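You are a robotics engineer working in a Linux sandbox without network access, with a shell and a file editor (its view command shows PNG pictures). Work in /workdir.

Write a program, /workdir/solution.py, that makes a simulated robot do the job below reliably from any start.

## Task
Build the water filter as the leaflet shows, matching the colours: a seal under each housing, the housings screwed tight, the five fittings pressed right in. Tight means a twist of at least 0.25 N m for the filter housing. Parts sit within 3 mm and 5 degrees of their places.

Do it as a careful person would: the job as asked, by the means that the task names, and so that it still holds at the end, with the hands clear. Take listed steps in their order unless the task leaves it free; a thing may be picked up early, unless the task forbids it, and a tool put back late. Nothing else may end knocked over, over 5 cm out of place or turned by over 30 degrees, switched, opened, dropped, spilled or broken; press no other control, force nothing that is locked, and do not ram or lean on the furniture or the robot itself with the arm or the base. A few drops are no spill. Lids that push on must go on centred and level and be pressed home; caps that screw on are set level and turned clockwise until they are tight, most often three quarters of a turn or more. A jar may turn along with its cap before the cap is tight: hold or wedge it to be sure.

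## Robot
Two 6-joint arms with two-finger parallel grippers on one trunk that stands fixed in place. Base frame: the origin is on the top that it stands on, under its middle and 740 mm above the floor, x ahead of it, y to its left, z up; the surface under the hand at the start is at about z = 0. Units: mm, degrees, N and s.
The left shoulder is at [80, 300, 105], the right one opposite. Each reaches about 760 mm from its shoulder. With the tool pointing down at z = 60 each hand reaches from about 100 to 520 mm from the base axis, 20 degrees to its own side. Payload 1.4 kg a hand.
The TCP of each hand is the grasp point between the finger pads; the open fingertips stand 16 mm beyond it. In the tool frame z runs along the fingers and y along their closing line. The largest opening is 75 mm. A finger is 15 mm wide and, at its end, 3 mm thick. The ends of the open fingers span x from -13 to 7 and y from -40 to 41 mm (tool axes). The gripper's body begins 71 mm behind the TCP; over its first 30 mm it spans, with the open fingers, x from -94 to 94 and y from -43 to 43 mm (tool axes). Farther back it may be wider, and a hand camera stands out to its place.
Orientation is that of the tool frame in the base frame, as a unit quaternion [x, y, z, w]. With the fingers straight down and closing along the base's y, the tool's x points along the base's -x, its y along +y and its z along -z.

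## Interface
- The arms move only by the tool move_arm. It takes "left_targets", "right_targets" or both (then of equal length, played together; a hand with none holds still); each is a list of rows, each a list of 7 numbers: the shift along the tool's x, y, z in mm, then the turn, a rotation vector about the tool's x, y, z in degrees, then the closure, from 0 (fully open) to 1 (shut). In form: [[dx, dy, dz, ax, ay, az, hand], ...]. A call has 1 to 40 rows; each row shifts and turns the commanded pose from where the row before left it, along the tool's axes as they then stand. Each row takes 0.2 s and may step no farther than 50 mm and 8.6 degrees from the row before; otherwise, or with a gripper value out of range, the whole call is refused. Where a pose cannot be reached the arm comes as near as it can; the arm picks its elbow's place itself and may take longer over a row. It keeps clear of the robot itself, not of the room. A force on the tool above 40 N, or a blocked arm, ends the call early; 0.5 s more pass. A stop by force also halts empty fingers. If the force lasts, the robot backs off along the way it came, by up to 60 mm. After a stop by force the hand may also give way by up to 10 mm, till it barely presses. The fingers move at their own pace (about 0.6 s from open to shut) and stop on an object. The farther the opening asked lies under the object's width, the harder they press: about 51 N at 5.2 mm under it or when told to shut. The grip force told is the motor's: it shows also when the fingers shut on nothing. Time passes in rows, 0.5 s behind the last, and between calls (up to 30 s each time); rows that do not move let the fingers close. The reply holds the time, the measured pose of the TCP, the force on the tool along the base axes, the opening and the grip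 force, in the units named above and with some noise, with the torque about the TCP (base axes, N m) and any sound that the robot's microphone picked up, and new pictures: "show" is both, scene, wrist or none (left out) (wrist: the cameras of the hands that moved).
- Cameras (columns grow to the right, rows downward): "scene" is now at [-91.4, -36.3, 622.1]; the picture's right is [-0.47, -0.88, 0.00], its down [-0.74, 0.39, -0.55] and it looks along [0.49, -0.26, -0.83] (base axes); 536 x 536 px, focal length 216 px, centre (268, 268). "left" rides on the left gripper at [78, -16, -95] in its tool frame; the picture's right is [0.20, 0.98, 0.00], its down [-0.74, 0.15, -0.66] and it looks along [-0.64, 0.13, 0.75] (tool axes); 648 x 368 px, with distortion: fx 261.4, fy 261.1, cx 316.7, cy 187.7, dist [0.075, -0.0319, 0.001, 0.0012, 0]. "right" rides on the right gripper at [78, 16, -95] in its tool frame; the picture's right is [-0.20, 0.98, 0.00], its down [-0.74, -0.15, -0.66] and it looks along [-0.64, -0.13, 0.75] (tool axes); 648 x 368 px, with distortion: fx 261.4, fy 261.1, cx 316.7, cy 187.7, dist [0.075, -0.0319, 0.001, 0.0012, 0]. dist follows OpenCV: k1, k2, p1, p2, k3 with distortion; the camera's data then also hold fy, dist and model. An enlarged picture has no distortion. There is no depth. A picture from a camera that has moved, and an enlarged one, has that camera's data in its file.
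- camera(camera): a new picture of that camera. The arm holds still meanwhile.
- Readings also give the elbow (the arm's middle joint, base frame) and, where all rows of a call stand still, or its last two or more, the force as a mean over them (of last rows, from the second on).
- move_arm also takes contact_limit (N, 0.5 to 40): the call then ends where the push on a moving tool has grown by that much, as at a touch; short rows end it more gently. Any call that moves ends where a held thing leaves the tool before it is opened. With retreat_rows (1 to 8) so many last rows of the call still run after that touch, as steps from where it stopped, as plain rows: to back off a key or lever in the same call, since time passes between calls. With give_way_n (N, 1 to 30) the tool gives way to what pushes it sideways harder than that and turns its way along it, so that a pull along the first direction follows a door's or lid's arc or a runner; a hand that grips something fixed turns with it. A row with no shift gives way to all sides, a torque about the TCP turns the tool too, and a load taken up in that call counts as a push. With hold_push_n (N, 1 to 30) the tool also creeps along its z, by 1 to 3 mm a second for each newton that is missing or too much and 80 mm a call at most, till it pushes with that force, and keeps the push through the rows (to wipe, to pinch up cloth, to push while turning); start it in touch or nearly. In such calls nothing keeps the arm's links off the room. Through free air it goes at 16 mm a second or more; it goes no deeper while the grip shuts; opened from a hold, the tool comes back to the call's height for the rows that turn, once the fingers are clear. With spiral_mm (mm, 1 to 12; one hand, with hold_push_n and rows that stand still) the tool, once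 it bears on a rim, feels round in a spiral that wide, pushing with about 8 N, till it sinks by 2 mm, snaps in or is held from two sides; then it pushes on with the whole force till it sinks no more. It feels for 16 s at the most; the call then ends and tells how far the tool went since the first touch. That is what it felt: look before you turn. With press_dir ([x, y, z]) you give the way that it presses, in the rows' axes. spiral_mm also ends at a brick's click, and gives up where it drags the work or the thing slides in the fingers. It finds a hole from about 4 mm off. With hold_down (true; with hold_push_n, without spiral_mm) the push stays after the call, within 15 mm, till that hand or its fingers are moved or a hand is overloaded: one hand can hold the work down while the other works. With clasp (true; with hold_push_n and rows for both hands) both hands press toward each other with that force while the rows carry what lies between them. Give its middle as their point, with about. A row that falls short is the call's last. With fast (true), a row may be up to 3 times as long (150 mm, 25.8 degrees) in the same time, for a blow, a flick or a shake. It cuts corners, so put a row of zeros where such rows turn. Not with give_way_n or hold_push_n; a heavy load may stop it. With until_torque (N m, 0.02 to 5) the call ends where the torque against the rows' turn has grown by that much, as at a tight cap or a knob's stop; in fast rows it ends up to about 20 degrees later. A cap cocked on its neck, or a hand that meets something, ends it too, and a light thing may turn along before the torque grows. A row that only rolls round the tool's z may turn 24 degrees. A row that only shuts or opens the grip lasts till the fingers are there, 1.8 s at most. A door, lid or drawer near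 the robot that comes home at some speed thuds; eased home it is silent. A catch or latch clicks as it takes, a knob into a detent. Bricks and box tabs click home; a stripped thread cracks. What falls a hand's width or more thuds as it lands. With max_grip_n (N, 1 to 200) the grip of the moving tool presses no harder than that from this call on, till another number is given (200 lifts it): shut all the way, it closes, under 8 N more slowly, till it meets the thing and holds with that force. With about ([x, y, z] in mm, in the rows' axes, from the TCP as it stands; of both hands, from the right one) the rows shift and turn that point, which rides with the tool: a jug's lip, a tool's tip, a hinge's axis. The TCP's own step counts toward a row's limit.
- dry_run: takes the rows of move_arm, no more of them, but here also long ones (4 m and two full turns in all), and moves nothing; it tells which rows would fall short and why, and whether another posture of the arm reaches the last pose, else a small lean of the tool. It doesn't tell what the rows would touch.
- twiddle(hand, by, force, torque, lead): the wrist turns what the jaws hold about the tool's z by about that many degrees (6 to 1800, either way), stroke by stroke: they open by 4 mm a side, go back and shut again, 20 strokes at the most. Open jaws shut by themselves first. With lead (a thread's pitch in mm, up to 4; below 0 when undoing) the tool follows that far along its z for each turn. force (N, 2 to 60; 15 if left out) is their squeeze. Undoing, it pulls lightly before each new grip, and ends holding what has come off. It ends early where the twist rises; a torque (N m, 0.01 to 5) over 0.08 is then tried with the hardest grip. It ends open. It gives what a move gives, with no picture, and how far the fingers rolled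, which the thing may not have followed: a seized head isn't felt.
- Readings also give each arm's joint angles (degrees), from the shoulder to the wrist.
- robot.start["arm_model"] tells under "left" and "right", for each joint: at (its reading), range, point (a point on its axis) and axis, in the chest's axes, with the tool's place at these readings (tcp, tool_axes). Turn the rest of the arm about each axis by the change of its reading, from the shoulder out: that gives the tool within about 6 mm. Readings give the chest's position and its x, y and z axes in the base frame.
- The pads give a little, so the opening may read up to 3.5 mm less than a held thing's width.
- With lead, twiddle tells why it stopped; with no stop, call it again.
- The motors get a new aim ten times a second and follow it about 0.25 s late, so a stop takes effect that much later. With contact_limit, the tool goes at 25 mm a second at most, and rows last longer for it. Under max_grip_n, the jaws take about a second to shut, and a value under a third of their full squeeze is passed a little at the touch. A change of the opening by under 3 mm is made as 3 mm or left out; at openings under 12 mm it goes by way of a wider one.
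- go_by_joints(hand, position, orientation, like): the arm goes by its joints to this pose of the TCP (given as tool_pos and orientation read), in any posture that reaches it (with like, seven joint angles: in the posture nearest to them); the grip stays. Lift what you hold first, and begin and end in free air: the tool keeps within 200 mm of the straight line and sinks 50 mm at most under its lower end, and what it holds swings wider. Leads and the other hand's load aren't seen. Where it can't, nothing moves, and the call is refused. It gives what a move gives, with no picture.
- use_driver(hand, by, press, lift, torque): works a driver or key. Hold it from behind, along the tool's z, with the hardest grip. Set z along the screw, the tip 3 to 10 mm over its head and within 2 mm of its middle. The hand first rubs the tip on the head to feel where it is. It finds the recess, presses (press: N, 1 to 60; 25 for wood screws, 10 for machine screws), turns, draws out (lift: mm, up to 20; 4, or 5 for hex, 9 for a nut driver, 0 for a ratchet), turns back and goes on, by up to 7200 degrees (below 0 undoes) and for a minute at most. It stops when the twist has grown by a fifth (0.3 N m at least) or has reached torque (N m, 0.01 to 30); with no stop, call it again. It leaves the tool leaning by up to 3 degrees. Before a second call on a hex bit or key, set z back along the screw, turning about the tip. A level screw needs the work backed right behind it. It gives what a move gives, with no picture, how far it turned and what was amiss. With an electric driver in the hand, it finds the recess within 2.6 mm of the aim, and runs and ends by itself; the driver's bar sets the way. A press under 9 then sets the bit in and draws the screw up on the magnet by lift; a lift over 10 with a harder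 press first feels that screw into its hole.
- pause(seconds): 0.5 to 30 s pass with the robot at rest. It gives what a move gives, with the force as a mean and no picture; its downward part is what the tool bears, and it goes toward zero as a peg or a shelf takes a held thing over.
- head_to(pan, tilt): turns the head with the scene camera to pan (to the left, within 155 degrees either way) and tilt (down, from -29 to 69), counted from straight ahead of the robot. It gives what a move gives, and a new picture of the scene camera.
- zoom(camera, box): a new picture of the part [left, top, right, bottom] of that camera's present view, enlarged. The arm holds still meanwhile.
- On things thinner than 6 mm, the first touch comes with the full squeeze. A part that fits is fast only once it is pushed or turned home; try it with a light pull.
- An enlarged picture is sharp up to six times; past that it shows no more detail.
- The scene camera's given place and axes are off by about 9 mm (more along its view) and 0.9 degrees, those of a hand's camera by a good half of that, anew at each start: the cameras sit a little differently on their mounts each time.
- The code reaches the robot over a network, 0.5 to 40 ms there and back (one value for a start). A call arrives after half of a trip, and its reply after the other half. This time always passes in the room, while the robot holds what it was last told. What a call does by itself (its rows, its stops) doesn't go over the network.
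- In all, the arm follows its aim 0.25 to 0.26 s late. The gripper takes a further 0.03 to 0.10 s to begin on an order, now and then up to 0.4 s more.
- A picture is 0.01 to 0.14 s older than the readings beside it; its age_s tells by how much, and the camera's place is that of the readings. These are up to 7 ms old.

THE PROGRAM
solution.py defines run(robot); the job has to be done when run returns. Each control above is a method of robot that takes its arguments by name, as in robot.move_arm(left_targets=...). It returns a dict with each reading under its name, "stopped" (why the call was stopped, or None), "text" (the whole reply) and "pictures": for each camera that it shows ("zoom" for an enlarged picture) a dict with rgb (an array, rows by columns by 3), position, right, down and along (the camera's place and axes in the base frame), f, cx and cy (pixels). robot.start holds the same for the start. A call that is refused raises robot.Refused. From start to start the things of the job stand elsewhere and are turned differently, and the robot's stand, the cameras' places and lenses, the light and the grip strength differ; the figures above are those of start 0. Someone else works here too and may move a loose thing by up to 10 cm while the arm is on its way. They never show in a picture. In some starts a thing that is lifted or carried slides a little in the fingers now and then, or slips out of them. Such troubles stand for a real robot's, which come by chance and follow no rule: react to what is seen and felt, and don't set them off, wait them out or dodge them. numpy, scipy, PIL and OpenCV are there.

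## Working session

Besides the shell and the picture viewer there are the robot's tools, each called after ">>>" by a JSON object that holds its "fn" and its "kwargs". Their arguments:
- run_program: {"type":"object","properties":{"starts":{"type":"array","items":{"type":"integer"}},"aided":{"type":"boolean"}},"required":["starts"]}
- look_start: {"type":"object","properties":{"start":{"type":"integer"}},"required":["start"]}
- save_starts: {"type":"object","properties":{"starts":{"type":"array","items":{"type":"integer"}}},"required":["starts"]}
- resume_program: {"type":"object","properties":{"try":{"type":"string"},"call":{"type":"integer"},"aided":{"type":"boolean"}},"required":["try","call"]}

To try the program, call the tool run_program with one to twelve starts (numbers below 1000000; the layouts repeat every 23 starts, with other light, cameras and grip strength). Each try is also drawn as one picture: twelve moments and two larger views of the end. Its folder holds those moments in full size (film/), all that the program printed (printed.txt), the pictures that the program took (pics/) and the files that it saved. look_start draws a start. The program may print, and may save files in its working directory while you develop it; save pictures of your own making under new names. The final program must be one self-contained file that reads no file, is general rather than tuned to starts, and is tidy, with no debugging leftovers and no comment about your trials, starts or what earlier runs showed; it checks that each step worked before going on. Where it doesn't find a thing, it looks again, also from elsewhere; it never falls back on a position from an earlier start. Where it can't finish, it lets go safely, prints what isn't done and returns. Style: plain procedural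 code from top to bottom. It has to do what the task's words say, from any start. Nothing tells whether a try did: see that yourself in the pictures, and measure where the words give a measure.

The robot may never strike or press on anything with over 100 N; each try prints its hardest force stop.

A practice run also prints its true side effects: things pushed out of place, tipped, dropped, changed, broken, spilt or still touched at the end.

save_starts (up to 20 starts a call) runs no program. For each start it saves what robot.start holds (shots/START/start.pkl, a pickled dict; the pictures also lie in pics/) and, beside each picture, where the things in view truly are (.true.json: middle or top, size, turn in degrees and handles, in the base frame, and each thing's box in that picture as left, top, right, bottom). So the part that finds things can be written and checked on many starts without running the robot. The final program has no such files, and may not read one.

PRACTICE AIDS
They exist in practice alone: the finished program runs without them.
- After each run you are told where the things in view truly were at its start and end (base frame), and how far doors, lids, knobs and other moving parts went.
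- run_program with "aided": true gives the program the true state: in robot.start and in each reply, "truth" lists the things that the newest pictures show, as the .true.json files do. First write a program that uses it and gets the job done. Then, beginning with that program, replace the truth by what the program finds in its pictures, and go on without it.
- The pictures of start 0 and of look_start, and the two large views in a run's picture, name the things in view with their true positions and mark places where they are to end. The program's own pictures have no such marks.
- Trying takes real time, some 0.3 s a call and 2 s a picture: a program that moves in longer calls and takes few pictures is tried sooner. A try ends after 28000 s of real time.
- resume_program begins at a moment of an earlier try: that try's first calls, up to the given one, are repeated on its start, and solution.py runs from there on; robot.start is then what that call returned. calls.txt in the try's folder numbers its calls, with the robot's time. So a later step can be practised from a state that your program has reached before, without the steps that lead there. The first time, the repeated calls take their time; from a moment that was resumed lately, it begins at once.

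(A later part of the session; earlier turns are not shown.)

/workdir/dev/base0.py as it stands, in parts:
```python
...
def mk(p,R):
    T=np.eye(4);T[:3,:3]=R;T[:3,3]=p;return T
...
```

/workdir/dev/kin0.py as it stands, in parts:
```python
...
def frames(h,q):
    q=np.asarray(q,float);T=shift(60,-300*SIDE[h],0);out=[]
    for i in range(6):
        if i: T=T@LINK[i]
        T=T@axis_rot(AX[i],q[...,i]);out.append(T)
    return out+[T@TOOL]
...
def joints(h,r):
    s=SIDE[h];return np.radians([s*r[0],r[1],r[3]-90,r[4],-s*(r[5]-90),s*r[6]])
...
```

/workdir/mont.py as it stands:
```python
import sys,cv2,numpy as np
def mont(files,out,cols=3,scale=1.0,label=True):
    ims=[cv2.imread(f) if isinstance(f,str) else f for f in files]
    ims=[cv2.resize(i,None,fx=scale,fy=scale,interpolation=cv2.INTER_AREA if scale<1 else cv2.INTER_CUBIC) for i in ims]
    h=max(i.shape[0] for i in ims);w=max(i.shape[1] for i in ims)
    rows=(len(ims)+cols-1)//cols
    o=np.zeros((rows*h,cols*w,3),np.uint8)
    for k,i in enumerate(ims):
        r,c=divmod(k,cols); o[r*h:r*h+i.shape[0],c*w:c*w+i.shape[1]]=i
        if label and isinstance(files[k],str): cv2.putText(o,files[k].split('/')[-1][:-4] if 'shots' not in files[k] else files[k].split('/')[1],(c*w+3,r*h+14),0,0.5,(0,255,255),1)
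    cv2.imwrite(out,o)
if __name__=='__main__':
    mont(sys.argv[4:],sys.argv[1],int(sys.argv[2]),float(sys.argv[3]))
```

>>> {"fn": "run_program", "kwargs": {"starts": [1]}}

```text
start 1: the program ran to its end; ended at 232 s after 79 calls; force stops 0; side effects: none; picture: runs/006_start1/film.png
truly, at the start (base frame, mm): filter base middle [293.0, -115.0, 27.0], turned -90.0 degrees; seal ring middle [426.0, -28.0, 19.0], turned 90.0 degrees; sediment cartridge middle [80.0, -90.0, 48.0], turned 79.0 degrees; seal ring middle [426.0, -115.0, 19.0], turned 90.0 degrees; carbon cartridge middle [501.0, -214.0, 48.0], turned 77.0 degrees; seal ring middle [426.0, -202.0, 19.0], turned 90.0 degrees; resin cartridge middle [510.0, -76.0, 48.0], turned 26.0 degrees; filter housing middle [281.0, 70.0, 28.0], turned 170.0 degrees; filter housing middle [237.0, 186.0, 53.0], turned 96.0 degrees; filter housing middle [449.0, 120.0, 28.0], turned -97.0 degrees; inlet elbow middle [519.0, -154.0, 8.0], turned 31.0 degrees; drain bung middle [514.0, -5.0, 11.0], turned -12.0 degrees; tap knob middle [623.0, -351.0, 15.0], turned 110.0 degrees; swan spout middle [242.0, -347.0, 75.0], turned -99.0 degrees; pilot nozzle middle [398.0, 300.0, 38.0], turned 90.0 degrees; flame probe middle [398.0, 258.0, 38.0], turned 90.0 degrees
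truly, at the end (base frame, mm): filter base middle [293.0, -115.0, 27.0], turned -90.0 degrees; seal ring middle [426.0, -28.0, 19.0], turned 90.0 degrees; sediment cartridge middle [80.0, -90.0, 48.0], turned 79.0 degrees; seal ring middle [426.0, -115.0, 19.0], turned 90.0 degrees; carbon cartridge middle [501.0, -214.0, 48.0], turned 77.0 degrees; seal ring middle [426.0, -202.0, 19.0], turned 90.0 degrees; resin cartridge middle [510.0, -76.0, 48.0], turned 26.0 degrees; filter housing middle [281.0, 70.0, 28.0], turned 170.0 degrees; filter housing middle [237.0, 186.0, 53.0], turned 96.0 degrees; filter housing middle [449.0, 120.0, 28.0], turned -97.0 degrees; inlet elbow middle [519.0, -154.0, 8.0], turned 31.0 degrees; drain bung middle [514.0, -5.0, 11.0], turned -12.0 degrees; tap knob middle [623.0, -351.0, 15.0], turned 110.0 degrees; swan spout middle [242.0, -347.0, 75.0], turned -99.0 degrees; pilot nozzle middle [398.0, 300.0, 38.0], turned 90.0 degrees; flame probe middle [398.0, 258.0, 38.0], turned 90.0 degrees
 -0.19  0.41 -0.63 -0.42] [-71.  15.  -7.  68.  20.  20.] 3.11
167.7 None [-0.7  1.8 -8.6] [ 1.56  0.23 -0.52] [-0.11  0.73  0.24  0.61  0.59  0.74] [-50.  14. -10.  62. -19. -92.] 4.13
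172.0 None [-0.2  1.9  1.6] [-1.33  0.25  0.35] [ 0.32 -0.98  0.81 -0.48 -0.84 -0.46] [-60.  41. -50.  83.  55.  -9.] 3.47
173.8 None [ 0.4 -1.5 -5.4] [ 1.66  0.28 -0.49] [-0.27  1.23 -0.65  0.55  0.52  0.63] [-57.  30. -38.  73.  40. -26.] 1.97
178.3 None [ 2.2 -1.1 -5.8] [0.86 0.41 0.76] [-0.21  0.96 -0.43  0.31  0.92 -0.4 ] [-50.   5.   2.  29. -12.  93.] 3.64
181.2 None [ 1.2 -4.7 -1.2] [-0.18  0.13 -0.69] [ 0.2   0.88 -0.48 -0.56 -0.66  0.63] [-74.  -5.  17.  43.   3.  15.] 2.46
184.0 None [-2.  -1.4  0.2] [-0.43 -0.12 -0.68] [-0.19 -0.78  1.18 -0.88 -0.42  0.34] [-45.  23. -37.  78.  17. -21.] 2.44
187.1 None [ 1.9 -0.4 -4.8] [ 1.02  0.42 -0.21] [ 0.24  0.87 -0.59  0.62 -0.25  0.49] [-54.  -1.  30.   3.  20. -88.] 2.63
189.5 None [ 3.7 -1.  -9.4] [0.66 1.14 0.47] [-0.03  1.01  0.5  -0.3   0.56 -0.11] [-19.  -1.  20.  12. -59. -79.] 2.19
191.0 None [0.2 1.7 2.6] [-0.73  0.08 -0.02] [ 0.42 -0.39  0.32 -0.42 -0.76 -0.18] [-37.   0.  20.  23. -34. -75.] 1.61
192.7 None [ 0.7  0.9 -1. ] [ 0.69 -0.45  0.64] [-0.06 -0.43  0.39 -0.28  1.05 -0.07] [-14.  13.  14.  24. -47. -63.] 2.07
195.7 None [ 4.3  1.3 -4.3] [0.65 1.55 0.72] [ 0.32  0.99 -0.93  1.48  0.38 -0.18] [-22.  -1.  24.  -4. -50. -22.] 2.53
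200.4 None [-1.4  1.1  0.1] [-0.62  0.82  0.44] [ 0.22 -0.53  0.46 -0.23 -0.84 -0.48] [-78.  19. -22.  78.  16.  32.] 4.0
202.8 None [ 3.4 -1.4 -2.8] [ 0.66 -0.44  0.08] [-0.07  0.83 -0.53 -0.11  0.77 -0.07] [-50.  10.  -6.  79. -35.  51.] 2.5
206.7 None [-0.3 -0.2 -3.7] [-0.15  0.75  0.46] [ 0.06  0.59 -0.32  0.58 -0.75 -0.84] [-70.   7.  13.  68.  61.  83.] 3.75
208.4 None [-1.4  0.2  0.8] [-0.18 -0.86  0.22] [-0.4  -0.58  1.02 -0.83  0.8  -0.42] [-57.  14. -17.  72.  32.  91.] 1.99
215.6 None [ 1.  -0.1 -1.5] [ 1.14 -0.09  0.15] [-0.26  0.45 -0.83  1.21  1.01  0.47] [-34. -15.  35.  27. -35. -90.] 5.81
218.3 None [-2.6 -0.7 -1. ] [ 0.37 -0.3   0.21] [-0.36 -0.72  0.92 -0.85  0.7  -0.61] [-28.  13.   5.  40. -69. -23.] 3.06
223.7 None [ 1.7 -2.  -0.7] [-0.83  0.47  0.45] [ 0.32  0.57 -0.57 -0.13 -0.75 -0.54] [-48.  -8.  17.  56.  20.  89.] 4.45
228.6 None [2.1 3.6 5.2] [ 0.17 -0.76  0.7 ] [ 0.16 -0.59 -0.3   0.47  0.8   0.36] [-49.   1.  19.   9.   7. -39.] 4.23
231.7 None [ 0.3  3.1 -2.2] [ 0.64 -0.28  0.35] [ 0.2  -0.33  0.93 -0.87  0.65  0.09] [-1.  5. -6. 71.  0. -1.] 2.53
```

```bash
cd /workdir; cut -c1-200 runs/006*/printed.txt
```

```text
1.5 None [-0.1 -0.1 -0.4] [0.32 0.77 0.17] [-0.29  0.66 -0.52  0.63  0.47 -0.33] [  1. -14.  10.  74.  -0.   1.] 0.93
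[255, 678]
5.0 None [ 4.7 -1.3  0.4] [-0.16 -0.74  0.01] [-0.69  0.47 -0.44 -0.38 -0.27 -0.82] [ 21. -27.  22.  84.  21.  78.] 2.81
6.7 None [-0.9 -0.7 -1.4] [-0.53  0.31  0.12] [ 0.07  0.15 -0.17  0.61 -0.34 -0.38] [ 10. -38.  33.  58.  32.  82.] 1.9
9.6 None [-4.2  2.4 -3.5] [-0.09  1.59 -0.23] [ 0.64 -0.28  0.29  1.14 -0.79  0.6 ] [ -3. -20.  28.  30.  48.  15.] 2.6
11.6 None [ -2.2   0.2 -11. ] [-1.54  1.1   0.68] [ 0.11  0.29  0.81  0.73  0.43 -0.45] [ 47. -25.  19.  27.  -6.  46.] 1.88
13.7 None [-1.   0.3  0.5] [-0.11 -0.64  0.33] [ 0.34 -0.36  0.25 -0.3  -0.38 -0.24] [34. -6.  1. 62. 15. 54.] 1.95
16.2 None [ 3.7 -0.7 -0.2] [-0.76 -0.7   0.2 ] [ 0.24  0.46 -0.33 -0.73 -0.59 -0.36] [ -8. -21.  16.  65.  35.  81.] 2.66
20.0 None [-1.7 -1.3  3. ] [0.66 0.29 0.08] [-0.39 -0.47 -0.22  0.54  0.79  0.32] [ 37. -16.  21.  30.  -3.  24.] 3.15
23.9 None [ 0.4 -1.5  0.6] [ 0.98 -0.17 -0.1 ] [-0.31 -0.61  0.38 -0.63  0.48  0.03] [ 55.   6.  10.  47. -59. -42.] 3.24
26.2 None [2.2 1.8 3. ] [ 0.59 -0.55 -0.2 ] [ 0.04  0.29 -0.32 -0.72 -0.14  0.21] [ 43. -29.  21.  49. -15. -90.] 2.39
32.8 None [ 3.9 -0.4  2.7] [-0.58 -1.24  0.37] [-0.05  0.63 -0.83 -0.41 -0.37 -0.95] [ 10. -38.  33.  58.  32.  82.] 4.97
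35.5 None [-2.5 -3.2 -2.3] [-0.7   0.78  0.18] [-0.15 -0.46  0.01  1.5   0.35  0.01] [ 48.   3. -20.  35. -43.  95.] 2.61
39.1 None [0.3 0.7 3.2] [ 0.41 -0.62 -0.39] [ 0.1  -0.36  0.02 -0.47 -0.17  0.5 ] [ 19.  12. -34.  73.  10.  24.] 2.97
44.4 None [ 2.8  5.  -2. ] [ 0.83  0.32 -0.63] [-0.25  1.12 -1.02 -0.41  0.54  0.61] [ 63.   7. -16.  83. -27. -81.] 4.28
48.0 None [ 0.1 -0.7  0.1] [-0.38  0.92  0.63] [-0.01  0.92 -0.97  1.12 -0.08 -0.74] [  3. -12.   9.  71.  10. -45.] 3.25
51.1 None [-3.7 -3.  -2.7] [-0.58  0.68  0.3 ] [-0.28 -0.35  0.33  0.94  0.26 -0.58] [ 24.  -5. -19.  65.   7.  49.] 2.68
54.4 None [-0.   1.8  3.9] [-1.13 -1.91  0.98] [ 0.52 -0.36 -1.03 -0.09 -0.43 -0.84] [-20.   5.   5.  82.  58.  50.] 3.04
56.6 None [ 0.3 -0.7  1.6] [-0.08  0.31 -0.06] [-0.19  0.6  -0.84  1.04 -0.02 -0.65] [-34. -56.  45.  43.  66.  83.] 2.23
58.9 None [ 0.6 -0.5  0.4] [ 0.77  0.1  -0.43] [-0.4  -0.22  0.54 -0.64  0.65  0.55] [  7. -18.  24.  52.  37.  67.] 2.45
60.6 None [-0.3  1.4  4.6] [-0.38  0.04  0.23] [ 0.33 -0.29 -1.21  1.86 -0.31 -0.49] [-17. -15.  43.   9.  62.  68.] 1.79
66.0 None [-0.3 -1.2 -0.1] [ 1.   -0.02 -0.36] [-0.35 -0.36  0.1  -0.13  0.57  0.47] [ 49.   2. -15.  77. -52.  -5.] 4.21
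68.7 None [ 4.   2.7 -0. ] [-0.03 -0.56 -0.82] [-0.27  0.85 -0.68 -0.35 -0.53  0.53] [ 60.  -8.  16.  79.  -7. -21.] 2.88
70.9 None [ 1.6 -1.3  0.3] [ 0.15 -0.79  0.62] [-0.06 -0.55  0.43 -0.55 -0.45 -0.71] [49.  1.  1. 85. -3. 12.] 2.11
74.8 None [ 0.8  0.  -4.6] [-1.21  1.21  0.38] [-0.32  0.88 -1.07  1.72  0.7  -0.27] [ 51.  -4.   6.  29. -38.  74.] 3.17
80.3 None [ 2.6  0.8 -3.5] [ 0.33  1.21 -0.4 ] [ 0.25  0.9  -0.89  0.98 -0.46  0.69] [   8.  -17.   33.    1.   13. -103.] 4.45
83.5 None [ 3.8  1.6 -1.5] [-0.16  0.31  0.34] [-0.45  0.65  0.17 -0.76  0.51 -0.67] [ 29. -39.  17.  72. -25. -33.] 3.03
87.0 None [-0.4 -5.9 -1.2] [-0.76  0.87  0.04] [-0.72 -0.34  0.03  1.13  0.73 -0.52] [ 61.  -5.  10.  54. -30.  84.] 3.14
88.8 None [0.4 0.9 3.3] [ 0.07 -0.8   0.34] [ 0.15 -0.25 -0.06 -0.47 -0.27 -0.4 ] [ 38.  18. -31.  71. -16.  96.] 2.22
93.3 None [2.3 1.9 4.5] [ 1.71 -0.35 -0.62] [-0.44 -0.25 -0.98 -0.27  0.54  0.3 ] [ 59.  20. -22.  84. -29.  -1.] 3.59
97.4 None [ 1.7 -0.6 -7.4] [-1.24  0.58  0.34] [ 0.03  0.69  0.32  0.19 -0.51 -0.66] [ 31.  16. -39.  83.   6.  76.] 3.27
99.6 None [-0.6  0.4  1.2] [-0.77  0.63 -0.22] [ 0.49  0.58 -0.9   0.93 -0.65  0.64] [ 18. -11.  10.  80.  21.  21.] 2.03
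101.7 None [-4.7 -4.5  1.1] [0.08 0.55 0.28] [-0.28 -1.22  1.24  0.17  0.56 -0.44] [ 39.  18. -21.  74. -25.  33.] 2.22
105.2 None [ 2.5  0.6 -3.5] [-0.94  0.82  0.03] [ 0.    1.1  -1.05  1.08 -0.21 -0.43] [ 27. -14.  12.  31.  -4.  91.] 2.9
108.2 None [ 5.7 -0.8  0.6] [-0.42 -0.35 -0.15] [ 0.37  0.78 -0.88 -0.84 -0.32  0.7 ] [-17. -16.  24.  80.  44.  76.] 2.75
110.3 None [ 1.  -0.7  0.7] [ 0.74  1.46 -0.36] [-0.53  0.81 -0.61  0.91  0.87  0.41] [  7. -18.  24.  52.  37.  67.] 2.03
112.1 None [-2.9  2.8 -0.7] [-0.11  0.38 -0.27] [ 0.42 -0.91  0.77  0.04 -0.69  0.48] [-16.  -8.  16.  25.  65.  67.] 1.77
114.2 None [ 2.8 -1.2 -0.1] [-0.16  0.71  0.43] [-0.48  1.04 -1.2   1.03  0.87 -0.41] [ -9. -31.  32.   4.  28. 101.] 2.19
117.5 None [ 2.1 -2.4 -0.1] [-0.23 -0.09 -0.58] [-0.49  0.07 -0.15  0.03 -0.26  0.03] [14. -2. -5. 84. 30. 41.] 2.77
120.7 None [-0.9  1.5 -1.4] [ 0.38  1.17 -0.35] [ 0.11  0.77 -0.53  0.8   0.24  0.6 ] [  3. -12.   9.  71.  10. -45.] 2.91
124.4 None [-0.6 -5.1 -1.3] [-0.58  0.74  0.44] [-0.68 -0.4   0.1   0.98  1.   -0.57] [ 45.   8.  -5.  29. -27.  54.] 3.27
126.7 None [5.6 2.5 0. ] [ 0.41 -0.35 -0.24] [-0.06  0.89 -0.59 -0.84  0.02  0.29] [25.  0.  5. 39.  9.  6.] 2.33
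129.3 None [4.5 3.7 0.5] [ 0.97  0.38 -0.53] [-0.8   0.93 -1.22 -0.23  0.94 -0.2 ] [ 49.  -2.   8.  79. -12.  -9.] 2.35
133.8 None [-2.   1.1 -4.3] [-0.77  1.32  0.81] [-0.01  0.88 -0.48  0.86  0.71 -0.59] [ 45.  -6.   7.  62. -21.  97.] 3.98
136.2 None [ 1.9  1.  -1.6] [-0.21  1.05 -0.1 ] [-0.45  0.96 -1.16  1.25  0.67  0.53] [ 54. -15.  17.  27. -31.  48.] 2.17
137.9 None [ 1.5 -0.9  3.8] [ 1.4  -0.07 -0.33] [-0.51 -0.81  0.26 -0.54  0.62  0.26] [ 61.   6.   6.  45. -41.  42.] 2.02
143.6 None [4.3 3.2 1. ] [ 0.38 -0.49 -0.18] [-0.35  0.66 -0.63 -0.66 -0.22 -0.19] [  59.  -11.   24.   76.  -17. -106.] 4.49
145.5 stopped in row 7 (right hand): the arm was blocked (forearm on something outside); the commanded pose is now the measured one [ 12.4   6.5 -28.6] [-15.92  10.69   3.62] [-7.82 10.08 -6.51  9.08 
152.4 None [  -5.2   14.1 -104.4] [-16.08  10.98   4.2 ] [ 1.96 11.88 -1.59  5.42 -1.11 -5.42] [ 44.   8.  -0.  30. -38.  90.] 5.48
155.5 None [  4.5   9.4 -73.2] [-16.49  11.17   3.21] [ 4.5  15.86 -7.47  9.03 -8.03 -3.35] [28.  3. -4. 51. -6. 11.] 3.02
157.7 None [22.8  7.8  4.4] [-15.4   10.21   3.83] [ 10.81  15.63 -14.31  11.12 -15.36   3.34] [  1. -14.  10.  74.  -0.   1.] 1.52
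159.0 None [ 0.9 -0.4 -1.4] [-0.77  0.55 -0.25] [ 0.37  0.65 -0.46  0.36 -0.94  0.32] [-1.  5. -6. 71.  0. -1.] 0.91
[204, 427]
163.0 None [-1.   0.8 -0.2] [-0.14  0.7   0.42] [ 0.2   0.02 -0.19  0.41 -0.63 -0.42] [-71.  15.  -7.  68.  20.  20.] 3.11
167.7 None [-0.7  1.8 -8.6] [ 1.56  0.23 -0.52] [-0.11  0.73  0.24  0.61  0.59  0.74] [-50.  14. -10.  62. -19. -92.] 4.13
172.0 None [-0.2  1.9  1.6] [-1.33  0.25  0.35] [ 0.32 -0.98  0.81 -0.48 -0.84 -0.46] [-60.  41. -50.  83.  55.  -9.] 3.47
173.8 None [ 0.4 -1.5 -5.4] [ 1.66  0.28 -0.49] [-0.27  1.23 -0.65  0.55  0.52  0.63] [-57.  30. -38.  73.  40. -26.] 1.97
178.3 None [ 2.2 -1.1 -5.8] [0.86 0.41 0.76] [-0.21  0.96 -0.43  0.31  0.92 -0.4 ] [-50.   5.   2.  29. -12.  93.] 3.64
181.2 None [ 1.2 -4.7 -1.2] [-0.18  0.13 -0.69] [ 0.2   0.88 -0.48 -0.56 -0.66  0.63] [-74.  -5.  17.  43.   3.  15.] 2.46
184.0 None [-2.  -1.4  0.2] [-0.43 -0.12 -0.68] [-0.19 -0.78  1.18 -0.88 -0.42  0.34] [-45.  23. -37.  78.  17. -21.] 2.44
187.1 None [ 1.9 -0.4 -4.8] [ 1.02  0.42 -0.21] [ 0.24  0.87 -0.59  0.62 -0.25  0.49] [-54.  -1.  30.   3.  20. -88.] 2.63
189.5 None [ 3.7 -1.  -9.4] [0.66 1.14 0.47] [-0.03  1.01  0.5  -0.3   0.56 -0.11] [-19.  -1.  20.  12. -59. -79.] 2.19
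191.0 None [0.2 1.7 2.6] [-0.73  0.08 -0.02] [ 0.42 -0.39  0.32 -0.42 -0.76 -0.18] [-37.   0.  20.  23. -34. -75.] 1.61
192.7 None [ 0.7  0.9 -1. ] [ 0.69 -0.45  0.64] [-0.06 -0.43  0.39 -0.28  1.05 -0.07] [-14.  13.  14.  24. -47. -63.] 2.07
195.7 None [ 4.3  1.3 -4.3] [0.65 1.55 0.72] [ 0.32  0.99 -0.93  1.48  0.38 -0.18] [-22.  -1.  24.  -4. -50. -22.] 2.53
200.4 None [-1.4  1.1  0.1] [-0.62  0.82  0.44] [ 0.22 -0.53  0.46 -0.23 -0.84 -0.48] [-78.  19. -22.  78.  16.  32.] 4.0
202.8 None [ 3.4 -1.4 -2.8] [ 0.66 -0.44  0.08] [-0.07  0.83 -0.53 -0.11  0.77 -0.07] [-50.  10.  -6.  79. -35.  51.] 2.5
206.7 None [-0.3 -0.2 -3.7] [-0.15  0.75  0.46] [ 0.06  0.59 -0.32  0.58 -0.75 -0.84] [-70.   7.  13.  68.  61.  83.] 3.75
208.4 None [-1.4  0.2  0.8] [-0.18 -0.86  0.22] [-0.4  -0.58  1.02 -0.83  0.8  -0.42] [-57.  14. -17.  72.  32.  91.] 1.99
215.6 None [ 1.  -0.1 -1.5] [ 1.14 -0.09  0.15] [-0.26  0.45 -0.83  1.21  1.01  0.47] [-34. -15.  35.  27. -35. -90.] 5.81
218.3 None [-2.6 -0.7 -1. ] [ 0.37 -0.3   0.21] [-0.36 -0.72  0.92 -0.85  0.7  -0.61] [-28.  13.   5.  40. -69. -23.] 3.06
223.7 None [ 1.7 -2.  -0.7] [-0.83  0.47  0.45] [ 0.32  0.57 -0.57 -0.13 -0.75 -0.54] [-48.  -8.  17.  56.  20.  89.] 4.45
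228.6 None [2.1 3.6 5.2] [ 0.17 -0.76  0.7 ] [ 0.16 -0.59 -0.3   0.47  0.8   0.36] [-49.   1.  19.   9.   7. -39.] 4.23
231.7 None [ 0.3  3.1 -2.2] [ 0.64 -0.28  0.35] [ 0.2  -0.33  0.93 -0.87  0.65  0.09] [-1.  5. -6. 71.  0. -1.] 2.53
```

```bash
cd /workdir; cat > dev/L.py <<'E'
import sys;sys.path.insert(0,'/workdir')
exec(open('/workdir/dev/base0.py').read());exec(open('/workdir/dev/kin0.py').read())
import glob
from mont import mont
np.set_printoptions(precision=2,suppress=True,linewidth=200)
E
python3 - <<'E'
exec(open('dev/L.py').read())
L=pickle.load(open(glob.glob('runs/006*/log.pkl')[0],'rb'))
for i,(n,kw,r,t) in enumerate(L):
    if r.get('stopped'):
        print(i,r['text']);print(L[i-1][2]['right_joint angles'])
        for T in frames('right',joints('right',r['right_joint angles'])): print(T[:3,3])
f=sorted(glob.glob('runs/006*/pics/*right.png'))
mont(f[1:41:2],'/tmp/a.png',4,0.7)
E
ls runs/006*/film; ls runs/006*/pics | head -30
```

```text
54 time_s: 145.5
left_tool_pos: [396.8, 294.3, 121.3]
left_orientation: [-0.001, 1.0, -0.007, -0.006]
left_ft_force: [0.2, 0.8, -0.1]
left_wrist_torque: [0.03, -0.03, 0.06]
left_opening: 74.9
left_grip_force: 0.1
left_joint angles: [0.5, 25.1, 0.0, 74.8, 80.8, 89.2, 0.6]
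left_elbow: [191.9, 298.9, 344.0]
right_tool_pos: [260.6, -135.4, 207.1]
right_orientation: [0.91, -0.198, 0.334, -0.144]
right_ft_force: [-0.7, 0.2, -1.0]
right_wrist_torque: [0.03, 0.01, -0.01]
right_opening: 74.9
right_grip_force: 0.0
right_joint angles: [70.0, -28.9, 0.0, 124.4, 59.1, 125.4, -93.7]
right_elbow: [22.9, -401.2, 335.9]
right joints allow a turn about the tool's z of: [230.0, -20.0]
the right forearm leant on something, up to 29 N
chest position: [0.1, 0.0, 105.1]
chest axes: [[1.0, 0.0, 0.0], [0.0, 1.0, 0.0], [0.0, 0.0, 1.0]]
head pan, tilt: [-13.1, 58.1]
stops so far: 1
stopped in row 7 (right hand): the arm was blocked (forearm on something outside); the commanded pose is now the measured one
[58.8, -10.2, 0.0, 112.9, 75.0, 107.3, -106.5]
[  60. -300.    0.]
[  66.84 -281.21  105.  ]
[  23.2  -401.1   336.12]
[ 108.58 -166.53  372.36]
[ 119.44 -136.7   305.52]
[ 119.44 -136.7   305.52]
[ 260.63 -135.1   207.26]
00_0s.png
01_20s.png
02_33s.png
03_51s.png
04_75s.png
05_93s.png
06_105s.png
07_129s.png
08_152s.png
09_181s.png
10_203s.png
11_232s.png
000_left.json
000_left.png
000_right.json
000_right.png
000_scene.json
000_scene.png
001_zoom.json
001_zoom.png
002_zoom.json
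002_zoom.png
003_zoom.json
003_zoom.png
004_zoom.json
004_zoom.png
005_zoom.json
005_zoom.png
006_zoom.json
006_zoom.png
007_zoom.json
007_zoom.png
009_right.json
009_right.png
010_right.json
010_right.png
012_right.json
012_right.png
013_right.json
013_right.png
014_right.json
014_right.png
```

View /tmp/a.png

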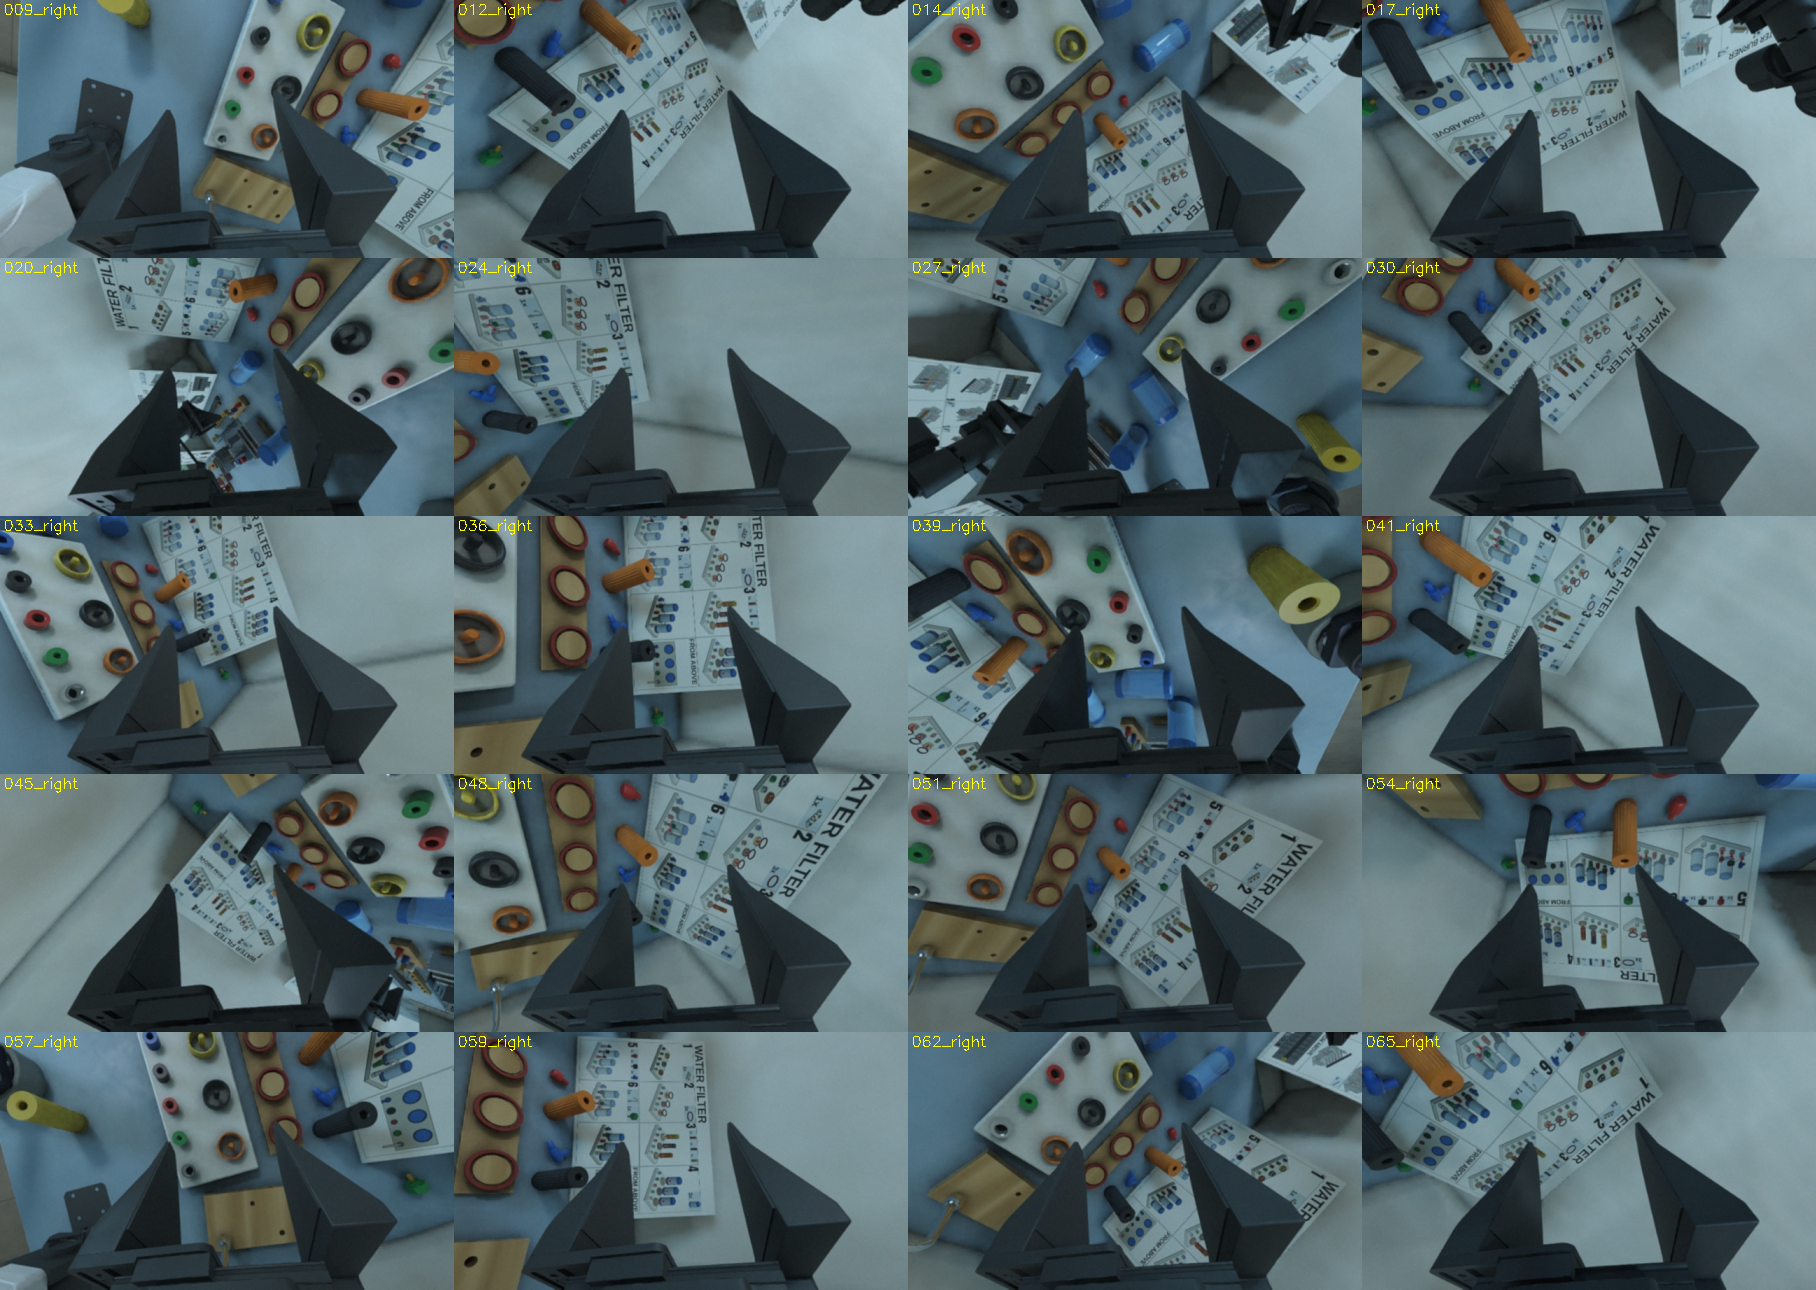

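View /workdir/runs/006_start1/film.png

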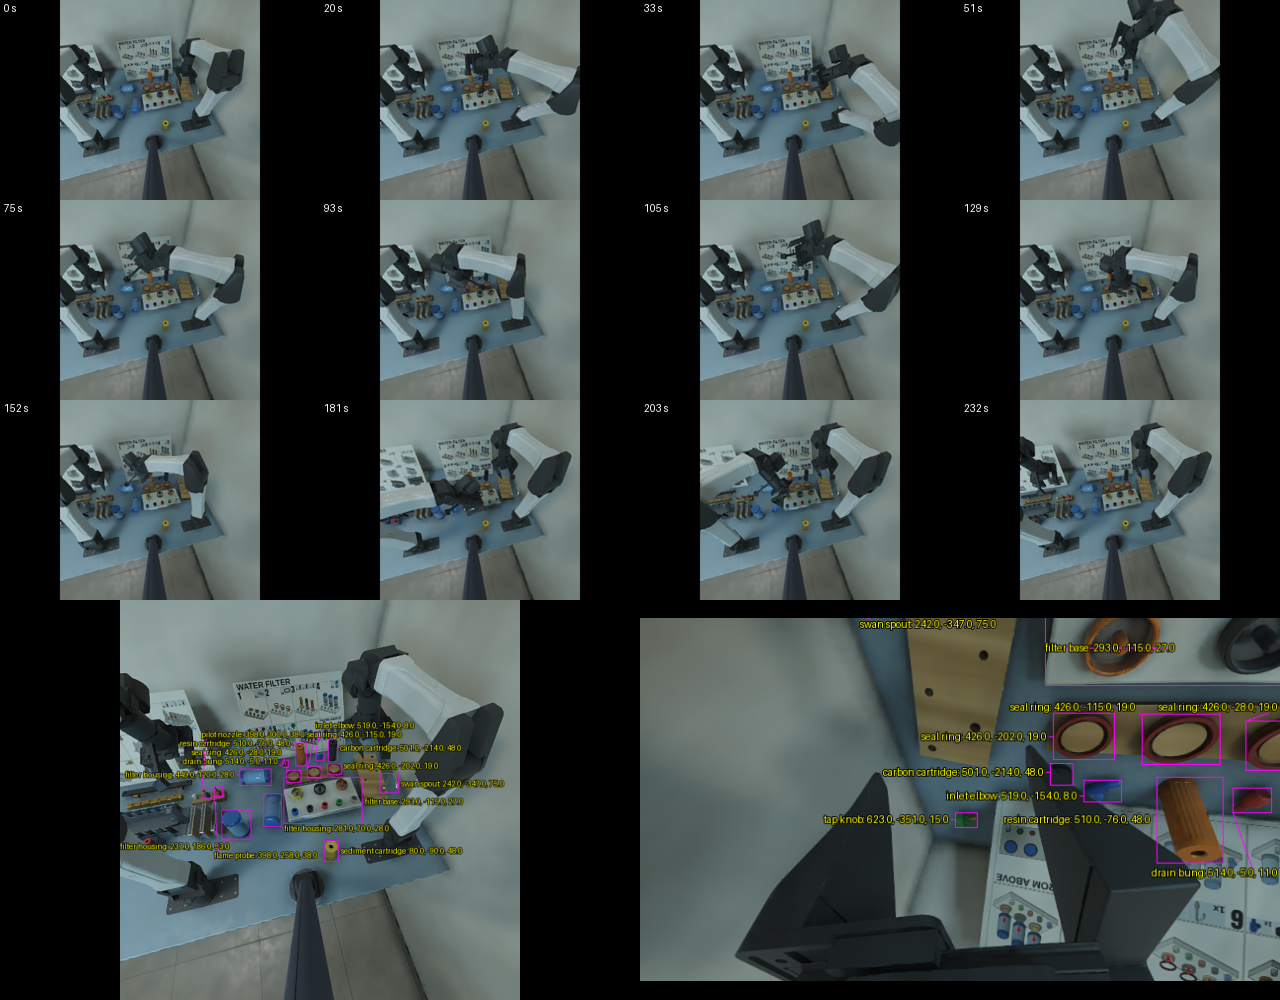

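```bash
cd /workdir; cat >> dev/L.py <<'E'
def loadpic(f):
    j=json.load(open(f[:-4]+'.json'));p={k:(np.array(v) if isinstance(v,list) else v) for k,v in j.items()}
    p['rgb']=cv2.imread(f)[...,::-1].copy();p['file']=f;return p
def camT(p):
    R=np.c_[p['right'],p['down'],p['along']];u,s,v=np.linalg.svd(R);return mk(p['position'],u@v)
def proj(p,T,P):
    Q=(P-T[:3,3])@T[:3,:3];x,y=Q[...,0]/Q[...,2],Q[...,1]/Q[...,2]
    if 'dist' in p:
        k1,k2,p1,p2,k3=p['dist'];r=x*x+y*y;k=1+r*(k1+r*(k2+r*k3))
        x,y=x*k+2*p1*x*y+p2*(r+2*x*x),y*k+p1*(r+2*y*y)+2*p2*x*y
    return np.stack([x*p['f']+p['cx'],y*p.get('fy',p['f'])+p['cy']],-1)
def ortho(p,T,x0,x1,y0,y1,z,s):
    X,Y=np.meshgrid(np.arange(x1,x0,-1/s),np.arange(y1,y0,-1/s),indexing='ij')
    uv=proj(p,T,np.stack([X,Y,0*X+z],-1)).astype('f')
    return cv2.remap(p['rgb'][...,::-1],uv[...,0],uv[...,1],cv2.INTER_CUBIC)
def gain(im,g=1.5): return np.clip(im.astype('f')*g,0,255).astype(np.uint8)
E
python3 - <<'E'
exec(open('dev/L.py').read())
a=loadpic('runs/006_start1/pics/006_zoom.png');b=loadpic('runs/006_start1/pics/007_zoom.png')
mont([gain(cv2.imread(a['file'])),gain(cv2.imread(b['file']))],'/tmp/a.png',2,1.8)
p=loadpic('runs/004_start1/pics/006_zoom.png')
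ims=[]
for z in (53,35):
    im=gain(ortho(p,camT(p),213,373,-265,35,z,5))
    for k in range(0,1500,50): cv2.line(im,(k,0),(k,800),(0,0,0),1)
    for k in range(0,800,50): cv2.line(im,(0,k),(1500,k),(0,0,0),1)
    ims.append(im)
mont(ims,'/tmp/b.png',1)
E
```

```text
(no output)
```

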